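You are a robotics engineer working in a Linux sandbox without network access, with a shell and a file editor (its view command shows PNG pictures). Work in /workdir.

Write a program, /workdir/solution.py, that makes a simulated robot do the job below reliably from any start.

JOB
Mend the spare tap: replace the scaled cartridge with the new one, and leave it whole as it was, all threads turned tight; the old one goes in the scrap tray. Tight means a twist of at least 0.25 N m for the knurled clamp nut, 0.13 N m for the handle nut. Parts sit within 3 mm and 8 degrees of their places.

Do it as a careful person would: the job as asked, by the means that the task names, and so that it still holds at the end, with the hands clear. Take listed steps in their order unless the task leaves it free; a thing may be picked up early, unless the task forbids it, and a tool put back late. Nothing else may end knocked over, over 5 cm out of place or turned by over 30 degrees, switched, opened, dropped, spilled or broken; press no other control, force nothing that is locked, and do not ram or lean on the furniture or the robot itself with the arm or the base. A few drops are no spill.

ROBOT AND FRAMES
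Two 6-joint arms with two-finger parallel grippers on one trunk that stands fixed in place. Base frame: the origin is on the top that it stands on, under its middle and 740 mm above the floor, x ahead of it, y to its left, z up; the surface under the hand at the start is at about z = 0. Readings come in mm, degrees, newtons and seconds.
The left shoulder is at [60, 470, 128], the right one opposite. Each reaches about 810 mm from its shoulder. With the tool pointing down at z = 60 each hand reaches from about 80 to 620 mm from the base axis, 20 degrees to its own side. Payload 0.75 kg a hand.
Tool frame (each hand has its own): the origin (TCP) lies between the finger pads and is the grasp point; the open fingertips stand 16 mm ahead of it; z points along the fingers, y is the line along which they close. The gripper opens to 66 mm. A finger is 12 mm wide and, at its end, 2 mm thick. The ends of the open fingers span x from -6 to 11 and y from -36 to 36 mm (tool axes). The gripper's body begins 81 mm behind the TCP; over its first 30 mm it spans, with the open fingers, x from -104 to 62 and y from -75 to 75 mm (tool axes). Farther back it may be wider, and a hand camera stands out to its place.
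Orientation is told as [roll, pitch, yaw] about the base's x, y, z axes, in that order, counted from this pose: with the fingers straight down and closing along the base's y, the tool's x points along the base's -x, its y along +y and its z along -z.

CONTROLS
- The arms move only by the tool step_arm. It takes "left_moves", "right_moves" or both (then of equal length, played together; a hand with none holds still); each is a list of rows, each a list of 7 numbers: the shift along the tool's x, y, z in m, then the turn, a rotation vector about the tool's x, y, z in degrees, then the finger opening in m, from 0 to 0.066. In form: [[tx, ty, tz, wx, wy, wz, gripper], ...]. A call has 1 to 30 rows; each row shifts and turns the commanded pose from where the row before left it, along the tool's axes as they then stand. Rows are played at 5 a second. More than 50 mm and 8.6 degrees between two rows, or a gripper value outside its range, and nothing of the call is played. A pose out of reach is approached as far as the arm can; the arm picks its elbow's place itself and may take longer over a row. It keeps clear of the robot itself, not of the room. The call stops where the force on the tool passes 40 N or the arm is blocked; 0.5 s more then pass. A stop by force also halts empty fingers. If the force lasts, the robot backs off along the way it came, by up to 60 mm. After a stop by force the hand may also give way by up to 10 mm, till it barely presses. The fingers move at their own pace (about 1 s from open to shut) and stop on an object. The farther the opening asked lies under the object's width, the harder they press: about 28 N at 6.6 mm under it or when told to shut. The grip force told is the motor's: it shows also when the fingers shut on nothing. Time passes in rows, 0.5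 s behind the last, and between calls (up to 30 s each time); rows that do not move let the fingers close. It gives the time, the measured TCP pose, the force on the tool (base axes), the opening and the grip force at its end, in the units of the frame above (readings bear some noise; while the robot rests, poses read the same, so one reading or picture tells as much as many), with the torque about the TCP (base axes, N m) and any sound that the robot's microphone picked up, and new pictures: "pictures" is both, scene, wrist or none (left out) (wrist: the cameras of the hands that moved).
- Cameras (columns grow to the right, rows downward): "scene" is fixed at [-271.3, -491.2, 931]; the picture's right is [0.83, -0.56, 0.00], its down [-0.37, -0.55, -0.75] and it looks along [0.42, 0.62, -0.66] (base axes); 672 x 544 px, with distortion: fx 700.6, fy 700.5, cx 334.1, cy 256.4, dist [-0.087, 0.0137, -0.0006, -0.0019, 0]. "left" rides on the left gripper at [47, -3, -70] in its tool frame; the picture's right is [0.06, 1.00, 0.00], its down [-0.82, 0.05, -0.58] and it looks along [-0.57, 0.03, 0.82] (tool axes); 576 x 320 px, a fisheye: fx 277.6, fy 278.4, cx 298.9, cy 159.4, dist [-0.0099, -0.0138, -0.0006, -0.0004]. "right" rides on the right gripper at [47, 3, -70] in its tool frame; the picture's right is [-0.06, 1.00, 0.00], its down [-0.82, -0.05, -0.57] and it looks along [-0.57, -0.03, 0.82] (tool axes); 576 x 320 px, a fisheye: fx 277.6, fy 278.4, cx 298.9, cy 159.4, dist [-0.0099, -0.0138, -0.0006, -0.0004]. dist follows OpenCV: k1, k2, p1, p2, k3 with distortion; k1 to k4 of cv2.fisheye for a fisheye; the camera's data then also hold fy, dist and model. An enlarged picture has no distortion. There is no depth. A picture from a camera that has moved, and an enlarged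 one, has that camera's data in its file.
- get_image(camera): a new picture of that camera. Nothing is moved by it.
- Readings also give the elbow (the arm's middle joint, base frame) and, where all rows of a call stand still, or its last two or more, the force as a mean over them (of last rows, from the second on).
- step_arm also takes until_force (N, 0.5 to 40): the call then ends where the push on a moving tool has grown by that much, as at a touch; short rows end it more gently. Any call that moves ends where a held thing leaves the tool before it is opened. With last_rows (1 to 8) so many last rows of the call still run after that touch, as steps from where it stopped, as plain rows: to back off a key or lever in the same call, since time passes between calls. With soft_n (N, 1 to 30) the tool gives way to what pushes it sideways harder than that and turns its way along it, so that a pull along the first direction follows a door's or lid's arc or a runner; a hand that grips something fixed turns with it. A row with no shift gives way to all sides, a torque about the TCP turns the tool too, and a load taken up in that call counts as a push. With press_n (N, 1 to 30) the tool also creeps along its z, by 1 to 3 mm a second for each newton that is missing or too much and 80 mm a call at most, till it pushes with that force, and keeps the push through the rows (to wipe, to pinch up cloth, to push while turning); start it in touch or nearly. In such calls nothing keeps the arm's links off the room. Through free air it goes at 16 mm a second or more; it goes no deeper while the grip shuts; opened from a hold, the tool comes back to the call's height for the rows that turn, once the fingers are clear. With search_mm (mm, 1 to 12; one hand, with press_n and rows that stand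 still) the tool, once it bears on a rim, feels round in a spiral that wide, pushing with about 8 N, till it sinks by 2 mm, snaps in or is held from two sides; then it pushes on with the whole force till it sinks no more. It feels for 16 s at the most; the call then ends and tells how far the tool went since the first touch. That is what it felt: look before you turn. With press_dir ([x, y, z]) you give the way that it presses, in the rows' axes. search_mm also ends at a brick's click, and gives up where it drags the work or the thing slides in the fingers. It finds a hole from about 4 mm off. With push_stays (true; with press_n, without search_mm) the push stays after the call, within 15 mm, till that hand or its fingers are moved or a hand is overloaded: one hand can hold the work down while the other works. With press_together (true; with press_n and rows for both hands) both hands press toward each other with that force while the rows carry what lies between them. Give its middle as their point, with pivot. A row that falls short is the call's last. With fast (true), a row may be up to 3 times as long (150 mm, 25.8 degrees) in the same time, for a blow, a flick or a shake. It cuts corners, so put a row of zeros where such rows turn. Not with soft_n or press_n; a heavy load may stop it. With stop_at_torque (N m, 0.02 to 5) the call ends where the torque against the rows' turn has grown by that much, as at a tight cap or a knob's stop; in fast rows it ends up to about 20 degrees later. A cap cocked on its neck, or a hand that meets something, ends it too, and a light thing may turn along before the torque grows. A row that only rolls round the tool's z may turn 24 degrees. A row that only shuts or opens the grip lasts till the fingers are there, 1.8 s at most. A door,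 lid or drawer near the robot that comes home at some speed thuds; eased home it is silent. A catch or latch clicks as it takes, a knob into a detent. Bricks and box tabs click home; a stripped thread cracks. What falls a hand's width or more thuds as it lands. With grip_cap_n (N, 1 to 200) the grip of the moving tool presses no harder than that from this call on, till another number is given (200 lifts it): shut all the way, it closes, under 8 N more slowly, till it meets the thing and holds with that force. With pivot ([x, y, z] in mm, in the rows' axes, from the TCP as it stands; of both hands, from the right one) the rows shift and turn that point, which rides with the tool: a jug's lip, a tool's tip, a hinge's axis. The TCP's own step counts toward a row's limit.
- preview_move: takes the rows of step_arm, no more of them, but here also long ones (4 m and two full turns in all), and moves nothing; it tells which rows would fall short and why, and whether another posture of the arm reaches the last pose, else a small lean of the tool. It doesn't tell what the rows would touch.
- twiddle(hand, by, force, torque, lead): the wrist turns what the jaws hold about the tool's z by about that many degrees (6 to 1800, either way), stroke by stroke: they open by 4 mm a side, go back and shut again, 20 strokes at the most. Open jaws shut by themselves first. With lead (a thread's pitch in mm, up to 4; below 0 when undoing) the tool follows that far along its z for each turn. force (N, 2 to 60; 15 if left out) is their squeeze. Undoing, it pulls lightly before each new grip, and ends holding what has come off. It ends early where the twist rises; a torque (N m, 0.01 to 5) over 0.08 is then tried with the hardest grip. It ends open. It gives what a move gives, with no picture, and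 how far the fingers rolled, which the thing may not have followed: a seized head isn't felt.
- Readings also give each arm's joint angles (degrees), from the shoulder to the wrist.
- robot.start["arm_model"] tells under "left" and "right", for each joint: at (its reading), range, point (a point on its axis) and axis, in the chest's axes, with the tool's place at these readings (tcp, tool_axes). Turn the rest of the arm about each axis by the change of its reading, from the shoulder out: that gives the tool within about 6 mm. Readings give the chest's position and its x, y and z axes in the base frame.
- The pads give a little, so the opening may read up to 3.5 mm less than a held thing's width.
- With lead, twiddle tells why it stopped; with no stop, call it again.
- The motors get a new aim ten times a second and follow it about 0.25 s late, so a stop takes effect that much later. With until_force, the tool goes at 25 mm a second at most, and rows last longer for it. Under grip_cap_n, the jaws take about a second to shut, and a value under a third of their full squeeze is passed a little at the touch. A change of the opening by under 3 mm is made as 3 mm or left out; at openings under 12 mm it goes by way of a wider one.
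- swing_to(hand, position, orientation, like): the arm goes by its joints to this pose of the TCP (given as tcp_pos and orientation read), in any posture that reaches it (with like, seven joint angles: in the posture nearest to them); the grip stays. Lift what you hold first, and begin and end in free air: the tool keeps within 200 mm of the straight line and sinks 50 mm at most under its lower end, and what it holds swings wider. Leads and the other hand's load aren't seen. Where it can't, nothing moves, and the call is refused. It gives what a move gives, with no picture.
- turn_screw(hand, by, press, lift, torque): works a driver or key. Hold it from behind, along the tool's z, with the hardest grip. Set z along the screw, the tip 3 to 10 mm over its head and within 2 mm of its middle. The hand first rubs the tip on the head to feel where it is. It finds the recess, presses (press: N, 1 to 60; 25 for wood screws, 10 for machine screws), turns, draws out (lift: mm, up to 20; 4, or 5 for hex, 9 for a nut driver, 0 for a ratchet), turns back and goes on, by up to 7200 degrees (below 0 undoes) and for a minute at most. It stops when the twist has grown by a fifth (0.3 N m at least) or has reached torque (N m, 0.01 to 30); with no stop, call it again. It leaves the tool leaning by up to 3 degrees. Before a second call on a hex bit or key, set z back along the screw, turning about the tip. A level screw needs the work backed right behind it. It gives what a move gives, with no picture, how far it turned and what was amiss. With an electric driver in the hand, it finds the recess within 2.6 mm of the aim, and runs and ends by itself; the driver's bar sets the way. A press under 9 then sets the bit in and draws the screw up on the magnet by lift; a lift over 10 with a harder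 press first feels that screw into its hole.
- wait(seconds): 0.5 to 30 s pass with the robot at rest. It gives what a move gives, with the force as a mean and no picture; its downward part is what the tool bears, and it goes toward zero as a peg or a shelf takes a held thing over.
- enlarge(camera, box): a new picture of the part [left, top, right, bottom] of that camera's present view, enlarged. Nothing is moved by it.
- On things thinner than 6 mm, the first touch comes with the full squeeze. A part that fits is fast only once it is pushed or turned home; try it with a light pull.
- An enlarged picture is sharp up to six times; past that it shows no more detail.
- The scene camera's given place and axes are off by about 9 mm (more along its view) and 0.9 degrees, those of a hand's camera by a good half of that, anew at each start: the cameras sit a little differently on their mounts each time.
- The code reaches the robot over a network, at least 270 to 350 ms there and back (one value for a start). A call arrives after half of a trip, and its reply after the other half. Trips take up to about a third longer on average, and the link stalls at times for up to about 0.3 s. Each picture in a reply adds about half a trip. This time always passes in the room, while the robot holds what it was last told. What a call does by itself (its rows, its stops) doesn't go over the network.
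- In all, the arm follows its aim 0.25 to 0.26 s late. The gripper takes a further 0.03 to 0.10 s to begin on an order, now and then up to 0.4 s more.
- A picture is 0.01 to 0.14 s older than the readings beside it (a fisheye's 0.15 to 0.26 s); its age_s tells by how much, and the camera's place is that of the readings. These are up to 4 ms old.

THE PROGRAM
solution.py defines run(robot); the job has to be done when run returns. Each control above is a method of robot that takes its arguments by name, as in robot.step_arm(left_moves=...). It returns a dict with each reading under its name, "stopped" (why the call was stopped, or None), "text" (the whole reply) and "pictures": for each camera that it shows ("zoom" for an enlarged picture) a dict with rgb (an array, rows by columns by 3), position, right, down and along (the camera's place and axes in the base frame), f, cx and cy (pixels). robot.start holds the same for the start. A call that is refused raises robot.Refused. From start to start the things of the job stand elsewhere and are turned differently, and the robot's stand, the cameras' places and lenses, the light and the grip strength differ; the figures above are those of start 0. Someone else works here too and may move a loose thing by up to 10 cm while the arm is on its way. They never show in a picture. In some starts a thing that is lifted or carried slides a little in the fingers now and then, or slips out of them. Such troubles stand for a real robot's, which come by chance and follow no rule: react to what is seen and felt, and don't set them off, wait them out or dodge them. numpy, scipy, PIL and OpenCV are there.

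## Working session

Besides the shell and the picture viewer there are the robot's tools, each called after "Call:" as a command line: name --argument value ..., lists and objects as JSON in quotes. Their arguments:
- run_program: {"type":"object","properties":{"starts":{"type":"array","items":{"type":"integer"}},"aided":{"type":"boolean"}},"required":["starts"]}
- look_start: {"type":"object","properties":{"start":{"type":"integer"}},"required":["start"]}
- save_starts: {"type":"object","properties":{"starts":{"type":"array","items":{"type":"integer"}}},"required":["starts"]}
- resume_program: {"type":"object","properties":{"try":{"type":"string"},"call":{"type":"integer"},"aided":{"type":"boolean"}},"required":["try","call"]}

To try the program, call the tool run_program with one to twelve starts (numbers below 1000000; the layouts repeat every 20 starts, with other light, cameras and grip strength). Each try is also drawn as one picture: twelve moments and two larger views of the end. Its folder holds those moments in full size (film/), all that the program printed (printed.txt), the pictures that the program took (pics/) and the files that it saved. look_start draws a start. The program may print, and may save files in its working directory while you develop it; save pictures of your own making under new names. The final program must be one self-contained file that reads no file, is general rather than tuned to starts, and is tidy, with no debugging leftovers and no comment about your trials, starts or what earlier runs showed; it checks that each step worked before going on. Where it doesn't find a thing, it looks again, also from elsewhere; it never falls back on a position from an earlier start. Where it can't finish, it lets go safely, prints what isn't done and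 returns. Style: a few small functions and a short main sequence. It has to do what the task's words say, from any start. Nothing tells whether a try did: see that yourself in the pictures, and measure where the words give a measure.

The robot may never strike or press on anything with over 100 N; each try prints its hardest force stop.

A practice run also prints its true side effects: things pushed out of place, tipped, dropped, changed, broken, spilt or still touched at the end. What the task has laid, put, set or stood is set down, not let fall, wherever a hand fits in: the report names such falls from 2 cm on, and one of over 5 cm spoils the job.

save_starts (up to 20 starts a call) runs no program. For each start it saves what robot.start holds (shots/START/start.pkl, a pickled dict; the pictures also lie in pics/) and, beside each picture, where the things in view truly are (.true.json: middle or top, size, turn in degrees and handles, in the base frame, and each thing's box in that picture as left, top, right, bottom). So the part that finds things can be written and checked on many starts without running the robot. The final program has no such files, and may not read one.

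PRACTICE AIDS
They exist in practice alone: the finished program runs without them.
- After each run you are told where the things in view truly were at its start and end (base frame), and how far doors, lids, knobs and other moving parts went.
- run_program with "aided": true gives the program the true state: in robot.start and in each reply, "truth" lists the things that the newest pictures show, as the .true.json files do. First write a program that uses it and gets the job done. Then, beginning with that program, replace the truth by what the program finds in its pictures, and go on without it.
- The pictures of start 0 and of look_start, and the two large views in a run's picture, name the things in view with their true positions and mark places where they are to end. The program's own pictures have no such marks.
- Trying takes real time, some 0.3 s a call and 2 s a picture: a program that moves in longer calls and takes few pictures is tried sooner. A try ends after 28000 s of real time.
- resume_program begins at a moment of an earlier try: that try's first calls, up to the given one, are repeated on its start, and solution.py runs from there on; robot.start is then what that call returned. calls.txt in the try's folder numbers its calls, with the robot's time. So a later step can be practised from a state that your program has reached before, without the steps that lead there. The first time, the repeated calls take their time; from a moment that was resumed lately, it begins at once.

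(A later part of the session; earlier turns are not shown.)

```bash
cd /workdir && cat dev/c8_table.py
```

```text
# ---------------------------------------------------------------- finding things on the table

TRAY_FLOOR, TRAY_RIM = 4.0, 22.0
HOOKED = frame(y=-17, z=181, rx=-53)    # the handle, caught with its lever over the cartridge's stud
LEVER = polyline([(0, 25, 14.7), (0, 78, 14.7)])
BODY = np.r_[circle(26, SLAB_TOP), circle(24, 117)][:, 0]
SPOUT = np.mgrid[-11:11:2j, 0:150:2j, 75:105:2j].reshape(3, -1).T
LOOKOUTS = ((-50, -20, 330, -90, 12), (-50, -20, 330, -90, 32), (-80, 40, 280, -90, 0), (-20, -100, 280, -130, 10),
            (-110, -60, 300, -50, 15), (-90, 0, 280, 0, -10), (-70, 100, 280, 90, 0), (-20, 290, 280, 0, 0),
            (70, 150, 280, -90, 0), (50, 0, 280, -90, 0))


def look_round(arm, tap):
    for lookout in LOOKOUTS:
        arm.travel(arm.within_reach(tap.pose @ hanging(*lookout)), CARRY)
        yield arm.look()


def red(view):
    colours = cv2.cvtColor(cv2.GaussianBlur(view.rgb, (0, 0), 0.7), cv2.COLOR_RGB2HSV_FULL).astype(float)
    return np.uint8((abs(wrap(colours[..., 0] * 360 / 256 - 2)) < 12) & (colours[..., 1] > 90) & (colours[..., 2] > 25))


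def blue(view):
    return np.uint8((tones(view)[..., 2:] > tones(view)[..., :2] + [0.12, 0.08]).all(axis=2))


def changed(tap, view, before):
    """Where the wood, the tray or the slab looks unlike an earlier view from nearly the same pose; soft shadows don't count."""
    pixels = np.indices(view.rgb.shape[1::-1]).T
    ground = view.on_level(pixels.reshape(-1, 2), 15).reshape(*pixels.shape[:2], 3)
    then, near = sample(tones(before), before.project(ground)), np.ones((3, 3))
    now, was = (image @ np.float32([[0.8, 0.8, 0.8], [6, 0, -6], [10, -10, 0]]).T for image in (tones(view), then))
    unlike = np.maximum(now - cv2.dilate(was, near), cv2.erode(was, near) - now).max(axis=2) > 1
    reddish = cv2.erode(np.uint8((then[..., 0] > then[..., 2] + 0.3) & (then[..., 0] > 3.9)), near) > 0
    return np.uint8(unlike & (tap.off_slab(ground) < np.where(reddish, 280, 10)))


def without(view, mask, things):
    """A mask, cleared of the silhouettes of things, each given by its points."""
    hidden = np.zeros_like(mask)
    for points in things:
        if apply(inv(view.pose), points)[:, 2].min() > 0:
            cv2.fillConvexPoly(hidden, cv2.convexHull(view.project(points).astype(np.int32)), 1)
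    return mask * (cv2.dilate(hidden, np.ones((7, 7))) == 0)


def patches(view, mask, z):
    """The hulls, on the level z, of the patches of a mask."""
    mask = cv2.morphologyEx(mask, cv2.MORPH_CLOSE, np.ones((5, 5)))
    lines = [line[:, 0] for line in cv2.findContours(mask, cv2.RETR_EXTERNAL, cv2.CHAIN_APPROX_NONE)[0] if len(line) > 8]
    return [cv2.convexHull(view.on_level(line, z)[:, :2].astype(np.float32))[:, 0] for line in lines]


def small_things(view, mask):
    """The places of a mask's patches that are near and about as large as a part."""
    places = [frame(*(hull.min(axis=0) + hull.max(axis=0)) / 2) for hull in patches(view, mask, 18) if 200 < cv2.contourArea(hull) < 9000]
    sights = [apply(inv(view.pose), place[:3, 3]) for place in places]
    return [place for place, sight in zip(places, sights) if norm(sight) < 600 and norm(sight[:2]) < sight[2]]


def tray_place(view):
    """The place in the scrap tray that lies farthest from its rim, or None."""
    for rim in patches(view, red(view), TRAY_RIM):
        if 5000 < cv2.contourArea(rim) < 17000:
            places = rim.mean(axis=0) + np.mgrid[-40:41:2, -40:41:2].reshape(2, -1).T
            depth = np.array([cv2.pointPolygonTest(rim, tuple(place), True) for place in places])
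            if depth.max() > 34:
                return frame(*places[depth > depth.max() - 2].mean(axis=0), TRAY_FLOOR)


def find_tray(arm, tap):
    for view in look_round(arm, tap):
        tap.tray = tray_place(view)
        if tap.tray is not None:
            return
    raise Trouble("the scrap tray was not found")


def survey(arm, tap):
    """Looks at the table all round the tap, and notes the parts, the tray and the new cartridge."""
    for part in (*COVERS, OLD):
        part.pose = tap.pose @ frame(z=part.seat)
    for view in look_round(arm, tap):
        tap.survey.append(view)
        if tap.tray is None:
            tap.tray = tray_place(view)
        if NEW.pose is None:
            fits = [NEW.fit([picture_of(arm, NEW, place)], place, place, [20, 20, 0, 0, 0, 180], [5, 5, 1, 0.1, 0.1, 5])
                    for place in small_things(view, blue(view))]
            NEW.pose = max([(None, 0.45), *fits], key=lambda fit: fit[1])[0]


def views_of(arm, tap, place):
    """Wide and enlarged views of a place from two sides, on which the tap does not hide it."""
    yaws = bearing(tap.pose[:2, 3] - place[:2, 3]) + np.array([60, -60, 0, 120, -120, 180, 90, -90, 30, -30, 150, -150])
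    tools = [raised(overlooking(place[:2, 3] - back * direction(yaw), height, yaw), place[2, 3])
             for height, back in ((CARRY, 0), (300, 0), (CARRY, 90)) for yaw in yaws]
    roomy = (tool for tool in tools if clearance(tap, tool, hand_points(0, OPEN), obstacles(tap)) >= 1 and arm.reaches(tool))
    for tool in itertools.islice((tool for tool in roomy if arm.clears_base(tool, tool)), 2):
        arm.travel(tool, tool[2, 3])
        yield arm.look(), arm.zoom_on(apply(place, circle(70, 15)), margin=0)


def known_things(tap, but):
    """Points round the tap and round each part whose place is known, but for one."""
    return [apply(part.pose, part.points) for part in PARTS if part is not but and part.pose is not None] + [apply(tap.pose, BODY), apply(tap.pose, SPOUT)]


def chrome(tap, view, known):
    """1 where a picture is smooth and grey, like chrome that mirrors the ceiling, else -1; 0 on known and on large grey things."""
    speckled = cv2.cornerMinEigenVal(tones(view).mean(axis=2), 11) > 0.0004
    grey = np.uint8((warmth(view) < tap.grey + 0.12) & ~speckled)
    large = cv2.morphologyEx(cv2.morphologyEx(grey, cv2.MORPH_CLOSE, np.ones((15, 15))), cv2.MORPH_OPEN, np.ones((131, 131)))
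    return (2 * np.float32(grey) - 1) * without(view, 1 - large, known)


def shine(tap, views, masks, turns, places):
    """For many turns and places of the handle on the ground: how much of what would mirror the ceiling lies on the masks.

    Sets the height of each place.
    """
    points, normals = (vectors @ turns.as_matrix().transpose(0, 2, 1) for vectors in HANDLE.skin())
    places[:, 2] = (SLAB_TOP * (tap.off_slab(points + places[:, None]) < -2) - points[..., 2]).max(axis=1)
    total = 0
    for view, mask in zip(views, masks):
        rays = (places - view.pose[:3, 3]) / norm(places - view.pose[:3, 3], axis=1, keepdims=True)
        facing = np.maximum(0, -(normals * rays[:, None]).sum(axis=2))
        total += (sample(mask, view.project(points + places[:, None])) * facing * (rays[:, 2:] + 2 * facing * normals[..., 2] > 0.1)).sum(axis=1)
    return total / len(views)


def handle_guesses(tap, place, views):
    """The handle can lie or lean anyhow: a swarm of poses climbs onto the chrome in the views; gives the best few."""
    masks = [np.pad(chrome(tap, view, known_things(tap, HANDLE))[1:-1, 1:-1], 1) for view in views]
    chance = np.random.default_rng(0)
    turns = Rotation.from_euler("ZXY", chance.uniform(-1, 1, (6000, 3)) * [180, 45, 180], degrees=True)
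    places = place[:3, 3] + chance.uniform(-25, 25, (6000, 3))
    for size in np.geomspace(6, 0.5, 8):
        blurred = [cv2.GaussianBlur(mask, (0, 0), 2 * size + 2) for mask in masks]
        scores = shine(tap, views, blurred, turns, places)
        for _ in range(int(24 / size ** 0.7)):
            swing, roll, shift = chance.normal(0, size, (3, *places.shape)) * [[[0.025] * 3], [[0, 0.07, 0]], [[0.7] * 3]]
            tried, moved = Rotation.from_rotvec(swing) * turns * Rotation.from_rotvec(roll), places + shift
            found = shine(tap, views, blurred, tried, moved)
            better = found > scores
            turns[better], places[better], scores[better] = tried[better], moved[better], found[better]
        best = np.argsort(-scores)[:max(6, len(scores) // 3)]
        turns, places = turns[best], places[best]
    poses = [frame(*place, *turn.as_rotvec(degrees=True)) @ inv(HANDLE.middle) for place, turn in zip(places, turns)]
    return [rested(tap, HANDLE, pose @ over) for pose, score in zip(poses, scores[best]) if score > 12 for over in (np.eye(4), HANDLE.over)]


def rested(tap, part, pose):
    """The nearest pose in which a part lies flat on the table or the slab; over the slab's rim, the pose itself."""
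    off = tap.off_slab(apply(pose, part.points))
    if off.min() < -2 and off.max() > 0:
        return pose
    rest = max(part.rests, key=lambda rest: rest[2, :3] @ pose[2, :3])
    return frame(*(pose @ part.middle)[:2, 3], SLAB_TOP * (off.max() <= 0), rz=heading(pose)) @ rest


def resting_guesses(tap, part, place, views):
    """For each of a part's rests, on the table or the slab, the poses near a place that fit the views best."""
    off = tap.off_slab(place[:3, 3])
    for level, rest in itertools.product([0] * bool(off > -15) + [SLAB_TOP] * bool(off < 15), part.rests):
        turns = lean(rest) > 45
        for yaw in range(0, 360 if turns else 1, 45):
            yield fit_outline(views, part.round, raised(place, level) @ frame(rz=yaw) @ rest, raised(place, level + 12),
                              [24, 24, 0, 0, 0, 22 * turns], [3, 3, 0.1, 0.1, 0.1, 5 * turns + 0.01], count=2)[0]


def best_fit(tap, part, views, fits):
    """The best of some pairs (pose, share on edges); for the handle, a lever that lies on chrome counts as well."""
    masks = [(view, chrome(tap, view, [])) for view in views if part is HANDLE]

    def worth(fit):
        return fit[1] + sum(0.1 * sample(mask, view.project(apply(fit[0], LEVER))).mean() / len(masks) for view, mask in masks)
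    return max(fits, key=worth, default=(None, 0))


def recognise(tap, part, place, wide, close):
    """The pose near a place that fits these views of a part best, and its share on edges."""
    def refined(pose, outline, spans, spread):
        return fit_outline(close, outline, pose, frame(*(pose @ part.middle)[:3, 3]), spans, spread, count=1)
    if part is HANDLE:
        guesses = [tap.pose @ frame(rz=yaw) @ HOOKED for yaw in range(-90, 91, 5)] if place[2, 3] else handle_guesses(tap, place, close)
        fits = [refined(pose, part.whole, [3, 3, 3, 0, 0, 0], [3, 3, 2, 3, 3, 5]) for pose in guesses]
    else:
        fits = [refined(pose, part.round, [2, 2, 0, 0, 0, 0], [3, 3, 1.5, 2, 2, 5]) for pose in resting_guesses(tap, part, place, wide)]
    pose, share = best_fit(tap, part, close, fits)
    return part.fit(close, pose, frame(*(pose @ part.middle)[:3, 3]), [0, 0, 0, 0, 0, 45], [1] * 6) if part in (OLD, NEW) else (pose, share)


def suspects(arm, tap, part, last):
    """Places where a lost part may be: near its last one, then where the table has changed since the survey."""
    tried = [tap.pose[:2, 3], last]
    if part is HANDLE and norm(last - tap.pose[:2, 3]) < 100:
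        yield frame(*apply(tap.pose, (0, 15, 130)))
    if norm(last - tap.pose[:2, 3]) > 45:
        yield frame(*last)
    known = known_things(tap, part) + [apply(tap.pose @ frame(z=other.seat), other.points) for other in (DOME, HANDLE, HANDLE_NUT)]
    for before in sorted(tap.survey, key=lambda view: norm(view.on_level([(288, 70)], 0)[0, :2] - last)):
        arm.travel(arm.pose_at(before.joints), CARRY)
        view = arm.look()
        mask = changed(tap, view, before) | blue(view) * (part is NEW)
        for place in sorted(small_things(view, without(view, mask, known)), key=lambda place: norm(place[:2, 3] - last)):
            if norm(tried - place[:2, 3], axis=1).min() > 12:
                tried.append(place[:2, 3])
                yield place


def search(arm, tap, part):
    """The pose of a part that has fallen or been moved: on the tap, or anywhere round it. Speckles make a fit less sure."""
    last, best = (tap.pose if part.pose is None else part.pose @ part.middle)[:2, 3], (None, 0.42)
    pose = seen_on_tap(arm, tap, part) if part.pose is not None and norm(last - tap.pose[:2, 3]) < 100 else None
    if pose is not None:
        return pose
    for place in suspects(arm, tap, part, last):
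        views = list(views_of(arm, tap, place))
        pose, share = recognise(tap, part, place, *zip(*views)) if views else (None, 0)
        if share > (0.6 if part is not HANDLE and tap.off_slab(place[:3, 3]) < 40 else 0.47):
            return pose
        best = max(best, (pose, share), key=lambda fit: fit[1])
    if best[0] is None:
        raise Trouble(f"the {part.name} was not found")
    return best[0]


# ---------------------------------------------------------------- taking a part from the table

def measured(part, view, guess, span):
    """The pose near a guess at which a resting part fits a view, and its share on edges."""
    about, spread = frame(*(guess @ part.middle)[:3, 3]), [3, 3, 1, 1, 1, 5]
    if part is HANDLE and lean(guess) > 45:
        return fit_outline([view], part.whole, guess, about, [span, span, 0, 0, 0, 8], spread)
    return part.fit([view], guess, about, [span, span, 0, 0, 0, 45], spread)


def hover(arm, tap, part, pose, grasp):
    """Holds the open hand short of a grasp and measures the part anew, also as if it lay the other way up; gives the view."""
    arm.travel(pose @ grasp @ SHORT, CARRY)
    view = picture_of(arm, part, pose)
    for span, enough in ((6, 0.45), (20, 0.29)):
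        fits = [measured(part, view, pose, span)]
        if part in (HANDLE, CLAMP_NUT):
            found, share = measured(part, view, pose @ part.over, span)
            fits.append((found, share - 0.08))
        found, share = best_fit(tap, part, [view], fits)
        if share > enough:
            part.pose = found
            return view
    raise Trouble(f"the {part.name} is not where it was")


def lug_side(view, pose):
    """The quarter turn at which a cartridge's lug shows blue beside its body, or None."""
    mask = np.float32(blue(view))
    body = view.project(apply(pose, np.r_[circle(16, 0), circle(16, 31.1)][:, 0]))
    cv2.fillConvexPoly(mask, cv2.convexHull(body.astype(np.int32)), 0)
    lug = np.mgrid[-2:3:2, 17:19, 23:32:2].reshape(3, 1, -1).T
    shares = {turn: sample(mask, view.project(apply(pose @ frame(rz=turn), lug))).mean() for turn in (0, 90, 180, 270)}
    return max(shares, key=shares.get) if max(shares.values()) > 0.3 else None


def find_lug(arm, tap, part):
    """Looks at a standing cartridge from several sides till its lug shows; tells whether it did."""
    for turn in (90, 0, -90, 180, 45, -45):
        for pose, grasp in usable(arm, tap, part, part.turned(part.pose, part.grasp, [turn])):
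            quarter = lug_side(hover(arm, tap, part, pose, grasp), part.pose)
            if quarter is not None:
                part.pose = part.pose @ frame(rz=quarter)
                return True
    return False


def drag(arm, tap, part):
    """Draws a part that the fingers cannot get round into the open, with their shut tips on its top."""
    tool, shift = way_out(arm, tap, part)
    tap.tried.append(tool)
    arm.travel(tool @ SHORT, CARRY)
    arm.grip(0)
    arm.settle(raised(tool, 8), TIP, within=1.0, pace=7)
    sink(arm, TIP, (tool @ TIP)[2, 3] - 3)
    arm.glide(shift @ arm.planned, 5)
    withdraw(arm, 50)
    part.pose = shift @ part.pose
    part.pose = search(arm, tap, part)


def approach(arm, tap, part, wanted):
    """Brings the hand short of a grasp of a resting part; gives the grasp, and whether it is the wanted one."""
    if part is NEW and (near_mast(part.pose) or not find_lug(arm, tap, part)):
        wanted = None
    while len(tap.tried) < 16:
        way = way_up(arm, tap, part, wanted)
        if way is None:
            drag(arm, tap, part)
            continue
        tap.tried.append(way[0] @ way[1])
        hover(arm, tap, part, *way[:2])
        if abs(difference(part.pose, way[0])).max() < 6:
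            return way[1:]
    raise Trouble(f"no way to take the {part.name} has worked")


def lift(arm, part, grasp):
    """Raises a part that has just been taken; one that is to swing down in the fingers is pinched lightly meanwhile."""
    carried = part.carried(part.pose, grasp)
    if carried is grasp:
        arm.move(raised(arm.pose, 30), 8)
    else:
        arm.grip(0, force=1.5)
        arm.move(arm.within_reach(raised(arm.pose, 110)), 5)
        arm.grip(0)
        part.held = inv(carried)
        inspect(arm, part)
    check_hold(arm, part)


def pick_up(arm, tap, part, wanted):
    """Takes a part from the table by the wanted grasp; if it lies badly for that, it is first set down better."""
    if part.pose is None:
        part.pose = search(arm, tap, part)
    for _ in range(7):
        grasp, good = approach(arm, tap, part, wanted)
        arm.grip(part.span(grasp) + SLACK)
        arm.move(part.pose @ grasp @ SHORT)
        close_on(arm, part, part.pose, grasp)
        lift(arm, part, grasp)
        if good:
            return tap.tried.clear()
        park(arm, tap, part)
    raise Trouble(f"the {part.name} could not be taken")
```

```bash
cd /workdir && cat dev/c1_geometry.py dev/c2_arm.py
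```

```text
import contextlib
import functools
import itertools

import cv2
import numpy as np
from numpy.linalg import inv, norm
from scipy.optimize import least_squares
from scipy.spatial.transform import Rotation


class Trouble(Exception):
    """A step did not work."""


# ---------------------------------------------------------------- geometry (mm, degrees)

DOWN = np.diag([-1.0, 1.0, -1.0, 1.0])


def frame(x=0.0, y=0.0, z=0.0, rx=0.0, ry=0.0, rz=0.0):
    """The 4 x 4 pose with this shift and this rotation vector."""
    pose = np.eye(4)
    pose[:3, :3] = cv2.Rodrigues(np.radians([rx, ry, rz]))[0]
    pose[:3, 3] = x, y, z
    return pose


def raised(pose, height):
    return frame(z=height) @ pose


def numbers(pose):
    """The shift and the rotation vector of a pose."""
    return np.r_[pose[:3, 3], Rotation.from_matrix(pose[:3, :3]).as_rotvec(degrees=True)]


def difference(pose, other):
    """The shift and the rotation vector that lead from the other pose to this one, in the base's axes."""
    return np.r_[pose[:3, 3] - other[:3, 3], numbers(pose @ inv(other))[3:]]


def from_axes(axes, origin):
    pose = np.eye(4)
    pose[:3, :3] = Rotation.from_matrix(np.array(axes, float).T).as_matrix()
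    pose[:3, 3] = origin
    return pose


def apply(pose, points):
    return np.asarray(points, float) @ pose[:3, :3].T + pose[:3, 3]


def bearing(vector):
    return np.degrees(np.arctan2(vector[1], vector[0]))


def direction(angle):
    return np.array([np.cos(np.radians(angle)), np.sin(np.radians(angle))])


def heading(pose):
    return wrap(bearing(pose[:2, 1]) - 90)


def lean(pose):
    return np.degrees(np.arccos(min(1.0, abs(pose[2, 2]))))


def wrap(angle, period=360.0):
    return (angle + period / 2) % period - period / 2


def hanging(x, y, z, yaw=0.0, pitch=0.0):
    """The tool pose with the fingers down, or pitched toward the bearing yaw, which the hand camera faces."""
    return frame(x, y, z, rz=yaw) @ DOWN @ frame(ry=-pitch)


class View:
    """A picture of the hand camera (a fisheye, or an enlargement without distortion) and the camera's pose."""

    def __init__(self, picture, pose=None, joints=None):
        self.rgb, self.lens, self.joints = picture.get("rgb"), picture, joints
        self.pose = from_axes([picture[k] for k in ("right", "down", "along")], picture["position"]) if pose is None else pose
        self.focal = np.array([picture["f"], picture.get("fy", picture["f"])])
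        self.centre = np.array([picture["cx"], picture["cy"]])

    def project(self, points, pose=None):
        local = apply(inv(self.pose if pose is None else pose), points)
        flat, depth = local[..., :2], local[..., 2:]
        if "dist" in self.lens:
            off = norm(flat, axis=-1, keepdims=True) + 1e-9
            angle = np.arctan2(off, depth)
            flat = flat / off * angle * np.polyval([*self.lens["dist"][::-1], 1], np.minimum(angle, 1.5) ** 2)
        else:
            flat = flat / np.maximum(depth, 1e-3)
        return flat * self.focal + self.centre

    def scale(self, place):
        """Pixels per mm at the origin of a pose."""
        return self.focal[0] / norm(place[:3, 3] - self.pose[:3, 3])

    def sights(self, pixels):
        """The directions of pixels in the camera's own axes."""
        flat = ((np.asarray(pixels, float) - self.centre) / self.focal).reshape(-1, 1, 2)
        if "dist" in self.lens:
            flat = cv2.fisheye.undistortPoints(flat, np.eye(3), np.array(self.lens["dist"], float))
        return np.c_[flat[:, 0], np.ones(len(flat))]

    def on_level(self, pixels, z):
        return meet_level(self.pose, self.sights(pixels), z)

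    def plan(self, corner, size, z, step):
        """The picture as a plan of the level z; rows run along y."""
        x, y = np.meshgrid(corner[0] + step * np.arange(size[0]), corner[1] + step * np.arange(size[1]))
        pixels = self.project(np.dstack([x, y, np.full(x.shape, float(z))])).astype(np.float32)
        return cv2.remap(self.rgb, pixels[..., 0], pixels[..., 1], cv2.INTER_CUBIC)


def meet_level(camera, sights, z):
    rays = sights @ camera[:3, :3].T
    return camera[:3, 3] + rays * ((z - camera[2, 3]) / rays[:, 2:])



# ---------------------------------------------------------------- the arm

JOINTS = [0, 1, 3, 4, 5, 6]
SAG = np.array([0, -0.7, -1.1, 0, 0.55, 0])              # aim minus angle, under the arm's own weight
FRICTION = np.array([0.12, 0.36, 0.3, 0.08, 0.1, 0.15])  # how far a joint trails its aim
POSTURE = np.array([(-40, 140), (-46, 70), (18, 180), (-100, 100), (8, 180)])   # the angles that keep the hand in front
STOWED = (300, -470, 325)
OPEN = 66.0
TIPS = 16.0
SLACK = 14.0    # how much wider than a part the fingers open


def read_pose(reply, hand):
    pose = frame(*reply[f"{hand}_tcp_pos"])
    pose[:3, :3] = Rotation.from_euler("xyz", reply[f"{hand}_orientation"], degrees=True).as_matrix()
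    return pose @ DOWN


def stow_right_arm(robot):
    """Takes the right hand, which is not needed, out of the left one's way."""
    way = apply(inv(read_pose(robot.wait(seconds=0.5), "right")), STOWED)
    reply = robot.step_arm(right_moves=[[*(way / 20000).tolist(), 0, 0, 0, OPEN / 1000]] * 20)
    if norm(np.subtract(reply["right_tcp_pos"], STOWED)) > 80:
        raise Trouble("the right arm is in the way")


class Arm:
    """The left arm, steered by its true pose: the readings, corrected by joint offsets that are found on the spot."""

    def __init__(self, robot):
        self.robot = robot
        model = robot.start["arm_model"]["left"]
        chest = from_axes(robot.start["chest axes"], robot.start["chest position"])
        self.home = np.array(model["at"])[JOINTS]
        self.limits = np.array(model["range"], float)[JOINTS]
        self.limits[:5] = np.clip(self.limits[:5], POSTURE[:, :1], POSTURE[:, 1:])
        self.points = apply(chest, np.array(model["point"])[JOINTS])
        self.axes = np.array(model["axis"])[JOINTS] @ chest[:3, :3].T
        self.axes /= norm(self.axes, axis=1, keepdims=True)
        self.tool = chest @ from_axes(model["tool_axes"], model["tcp"])
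        self.shoulder = self.points[0, :2]
        self.offsets = np.zeros(6)
        self.elbow_limit = 508.0    # in y: farther out, the elbow may meet the side wall
        self.opening = OPEN
        self.note(robot.start)
        self.aim = self.joints + SAG
        self.anchor()
        self.lens = {key: value for key, value in robot.start["pictures"]["left"].items() if key != "rgb"}
        self.mount = inv(self.pose) @ View(self.lens).pose

    def forward(self, joints):
        """The tool pose at these joint angles, its change per degree of each, and the elbow's place."""
        chain, points, axes = np.eye(4), [], []
        for point, axis, angle in zip(self.points, self.axes, joints - self.home):
            points.append(apply(chain, point))
            axes.append(chain[:3, :3] @ axis)
            turn = frame(0, 0, 0, *axis * angle)
            turn[:3, 3] = point - turn[:3, :3] @ point
            chain = chain @ turn
        pose = chain @ self.tool
        return pose, np.c_[np.radians(np.cross(axes, pose[:3, 3] - points)), axes].T, points[2]

    def inverse(self, goal, joints):
        for _ in range(40):
            pose, slopes, _ = self.forward(joints)
            miss = difference(goal, pose)
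            if norm(miss) < 0.005:
                return joints
            step = np.linalg.lstsq(slopes, miss, rcond=1e-4)[0]
            joints = joints + step / max(1.0, abs(step).max() / 25)
        raise Trouble("a pose is out of reach")

    def solve(self, goal, margin=0.0):
        """The joint readings at which the tool truly has this pose, so many degrees inside their limits."""
        waist = -self.outward(goal)
        joints = self.inverse(goal, np.array([waist, 0, 100, 0, 80, waist + heading(goal)])) - self.offsets
        joints[5] = wrap(joints[5])
        if (joints != joints.clip(*(self.limits + [margin, -margin]).T)).any():
            raise Trouble("a pose is out of reach")
        return joints

    def elbow_room(self, joints):
        return self.elbow_limit - self.forward(joints)[2][1]

    def reaches(self, goal):
        try:
            return self.elbow_room(self.solve(goal, margin=4.0)) > 6
        except Trouble:
            return False

    def outward(self, pose):
        """The bearing of a place from the shoulder."""
        return bearing(pose[:2, 3] - self.shoulder)

    def note(self, reply):
        self.joints = self.inverse(read_pose(reply, "left"), np.array(reply["left_joint angles"], float)[JOINTS])
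        self.width = float(reply["left_grip_width"])
        self.force, self.moment = np.array(reply["left_contact_force"]), np.array(reply["left_moment"])
        self.reply = reply

    def pose_at(self, joints):
        return self.forward(joints + self.offsets)[0]

    @property
    def pose(self):
        return self.pose_at(self.joints)

    @property
    def planned(self):
        return self.pose_at(self.plan)

    def anchor(self):
        """Plans the next way from where the arm has truly got to."""
        self.plan = self.joints
        self.aim = self.joints + SAG + np.clip(self.aim - self.joints - SAG, -FRICTION, FRICTION)

    def send(self, rows, rest, **options):
        """Plays rows, and some more that stand still."""
        rows = rows + [[0, 0, 0, 0, 0, 0, self.opening / 1000]] * rest
        for first in range(0, len(rows), 30):
            self.note(self.robot.step_arm(left_moves=rows[first:first + 30], **options))
            if self.reply["stopped"] or "would meet" in self.reply["text"]:
                self.aim = self.joints + SAG
                self.anchor()
                raise Trouble(f"the arm was stopped ({self.reply['stopped'] or 'it would meet the robot'})")

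    def row(self, joints, after):
        step = numbers(inv(self.forward(joints)[0]) @ self.forward(after)[0])
        return [*(step[:3] / 1000).tolist(), *step[3:].tolist(), self.opening / 1000]

    def play(self, aims, rest=1):
        """Runs through these joint aims, with a row for each, or more where one would be too long."""
        rows = []
        for aim in aims:
            way = difference(self.forward(aim)[0], self.forward(self.aim)[0])
            stages = np.linspace(self.aim, aim, int(max(norm(way[:3]) / 45, norm(way[3:]) / 8)) + 2)
            rows += map(self.row, stages, stages[1:])
            self.aim = aim
        self.send(rows, rest)

    def clears_base(self, first, last):
        """Asks the robot whether it lets the hand come as near to its own body as these poses are."""
        stages = [*np.linspace(self.aim, self.solve(first) + SAG, 12), self.solve(last) + SAG + [0, 0.8, 0.8, 0, 0, 0]]
        return "would meet" not in self.robot.preview_move(left_moves=list(map(self.row, stages, stages[1:])))["text"]

    def line(self, goal, pace):
        """Joint angles along the way to a pose, about pace mm apart; it bends round the shoulder, to keep the elbow in."""
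        start, turn = self.planned, self.solve(goal) - self.plan
        ends = np.array([[norm(pose[:2, 3] - self.shoulder), self.outward(pose), pose[2, 3]] for pose in (start, goal)])
        swing = abs(turn[5] - turn[0]) + abs(turn[3]) + abs(turn[1] + turn[2] + turn[4])
        count = int(max(norm(goal[:3, 3] - start[:3, 3]) / pace, swing / 6.5)) + 1
        for share in np.arange(1, count + 1) / count:
            joints = self.plan + share * turn + self.offsets
            pose = self.forward(joints)[0]
            radius, angle, z = ends[0] + share * (ends[1] - ends[0])
            for bend in range(0, 150, 3):
                pose[:3, 3] = *self.shoulder + (radius + bend) * direction(angle), z
                joints = self.inverse(pose, joints)
                if self.elbow_room(joints - self.offsets) > 0:
                    break
            yield joints - self.offsets

    def glide(self, goal, pace=30.0, rest=1):
        """Carries the plan on to a pose, with each joint's aim led by its friction."""
        lead, last, aims = self.aim - self.plan - SAG, self.plan, []
        for self.plan in list(self.line(goal, pace)):
            moving = abs(self.plan - last) > 0.04
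            lead = np.where(moving, FRICTION * np.sign(self.plan - last), lead)
            last = np.where(moving, self.plan, last)
            aims.append(self.plan + SAG + lead)
        self.play(aims, rest)

    def move(self, goal, pace=30.0, rest=1):
        """Goes to a pose through free air."""
        self.anchor()
        self.glide(goal, pace, rest)

    def travel(self, goal, height, pace=30.0):
        """Goes up to a height, across, and down to a pose."""
        way = difference(goal, self.pose)
        if norm(way[:2]) > 15 or norm(way[3:]) > 20:
            if self.pose[2, 3] < height - 5:
                self.move(self.within_reach(frame(z=height - self.pose[2, 3]) @ self.pose), pace / 2)
            if goal[2, 3] < height - 5:
                self.move(self.within_reach(frame(z=height - goal[2, 3]) @ goal), pace)
        self.move(goal, pace / 2 if goal[2, 3] < 150 else pace, rest=2)

    def within_reach(self, pose):
        """The pose, shifted toward the shoulder or away from it as far as it takes, and if need be with the wrist eased."""
        yaw = heading(pose) + np.clip(wrap(self.outward(pose) - heading(pose)), -10, 10)
        righting = numbers(inv(pose) @ hanging(*pose[:3, 3], yaw))
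        for share, shift in itertools.product((0, 0.5, 1), sorted(range(-200, 130, 10), key=abs)):
            shifted = frame(*shift * direction(self.outward(pose))) @ pose @ frame(*share * righting)
            if self.reaches(shifted):
                return shifted
        raise Trouble("a pose is out of reach")

    def settle(self, goal, point, within=0.35, pace=12.0):
        """Goes to a pose, then shakes the sticking wrist loose till a point of the tool stands right over its goal, or touches."""
        self.move(goal, pace)
        for attempt in range(30):
            miss = difference(self.pose @ point, goal @ point)
            if self.force[2] > 12 or norm(self.force[:2]) > 20:
                break
            if abs(miss[2]) > 1.0 + attempt / 30 or norm(miss[:2]) > 2.5 or norm(miss[3:5]) > 0.7 or abs(miss[5]) > 0.8:
                self.move(goal, pace)
            elif norm(miss[:2]) > within * (1 + attempt / 20):
                self.kick(-miss[:2], point, 0.6)
            else:
                break
        self.anchor()

    def kick(self, shift, point, share=1.0):
        """Shifts a point of the tool sideways by the two wrist joints, with a jerk that breaks their friction."""
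        here = self.pose @ point
        slopes = np.array([difference(self.pose_at(self.joints + step) @ point, here)[:2] for step in np.eye(6)[3:5]]).T
        step = np.r_[0, 0, 0, np.linalg.solve(slopes, shift), 0]
        step[abs(step) < 0.06] = 0
        self.plan = self.plan + share * step
        self.play([self.aim + share * step + 0.4 * np.sign(step), self.aim + share * step], rest=0)

    def stir(self, radius):
        """Circles and twists the aim a little, so that a part which bears on a rim slips in."""
        centre, angles = self.forward(self.aim)[0], np.arange(45, 721, 45)
        self.play([self.inverse(frame(*radius * np.sin(np.radians(angle / 4)) * direction(angle)) @ centre
                                @ frame(rz=5 * np.sin(np.radians(angle / 2))), self.aim) for angle in angles])

    def roll(self, angle, rise=0.0):
        """Turns the last joint alone, anticlockwise from above, while the tool follows a thread."""
        count = int(abs(angle) / 20) + 1
        row = [0, 0, -rise / count / 1000, 0, 0, -angle / count, self.opening / 1000]
        change = np.linalg.solve(self.forward(self.joints)[1], [0, 0, rise, 0, 0, 0]) + [0, 0, 0, 0, 0, angle]
        self.plan, self.aim = self.plan + change, self.aim + change
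        self.send([row] * count, rest=4)

    def grip(self, opening, force=200):
        self.opening = float(np.clip(opening, 0, OPEN))
        self.send([], rest=2, grip_cap_n=force)

    def look(self):
        picture = self.robot.get_image(camera="left")["pictures"]["left"]
        return View(picture, self.pose @ self.mount, self.joints)

    def zoom(self, box):
        picture = self.robot.enlarge(camera="left", box=[int(round(edge)) for edge in box])["pictures"]["zoom"]
        return View(picture, self.pose @ self.mount, self.joints)

    def zoom_on(self, points, margin=14):
        """An enlarged picture of these points."""
        pixels = View(self.lens, self.pose @ self.mount).project(points.reshape(-1, 3))
        half = np.clip(np.ptp(pixels, axis=0).max() / 2 + margin, 48, 159)
        middle = np.clip((pixels.min(axis=0) + pixels.max(axis=0)) / 2, half, [576 - half, 320 - half])
        return self.zoom([*middle - half, *middle + half])
```

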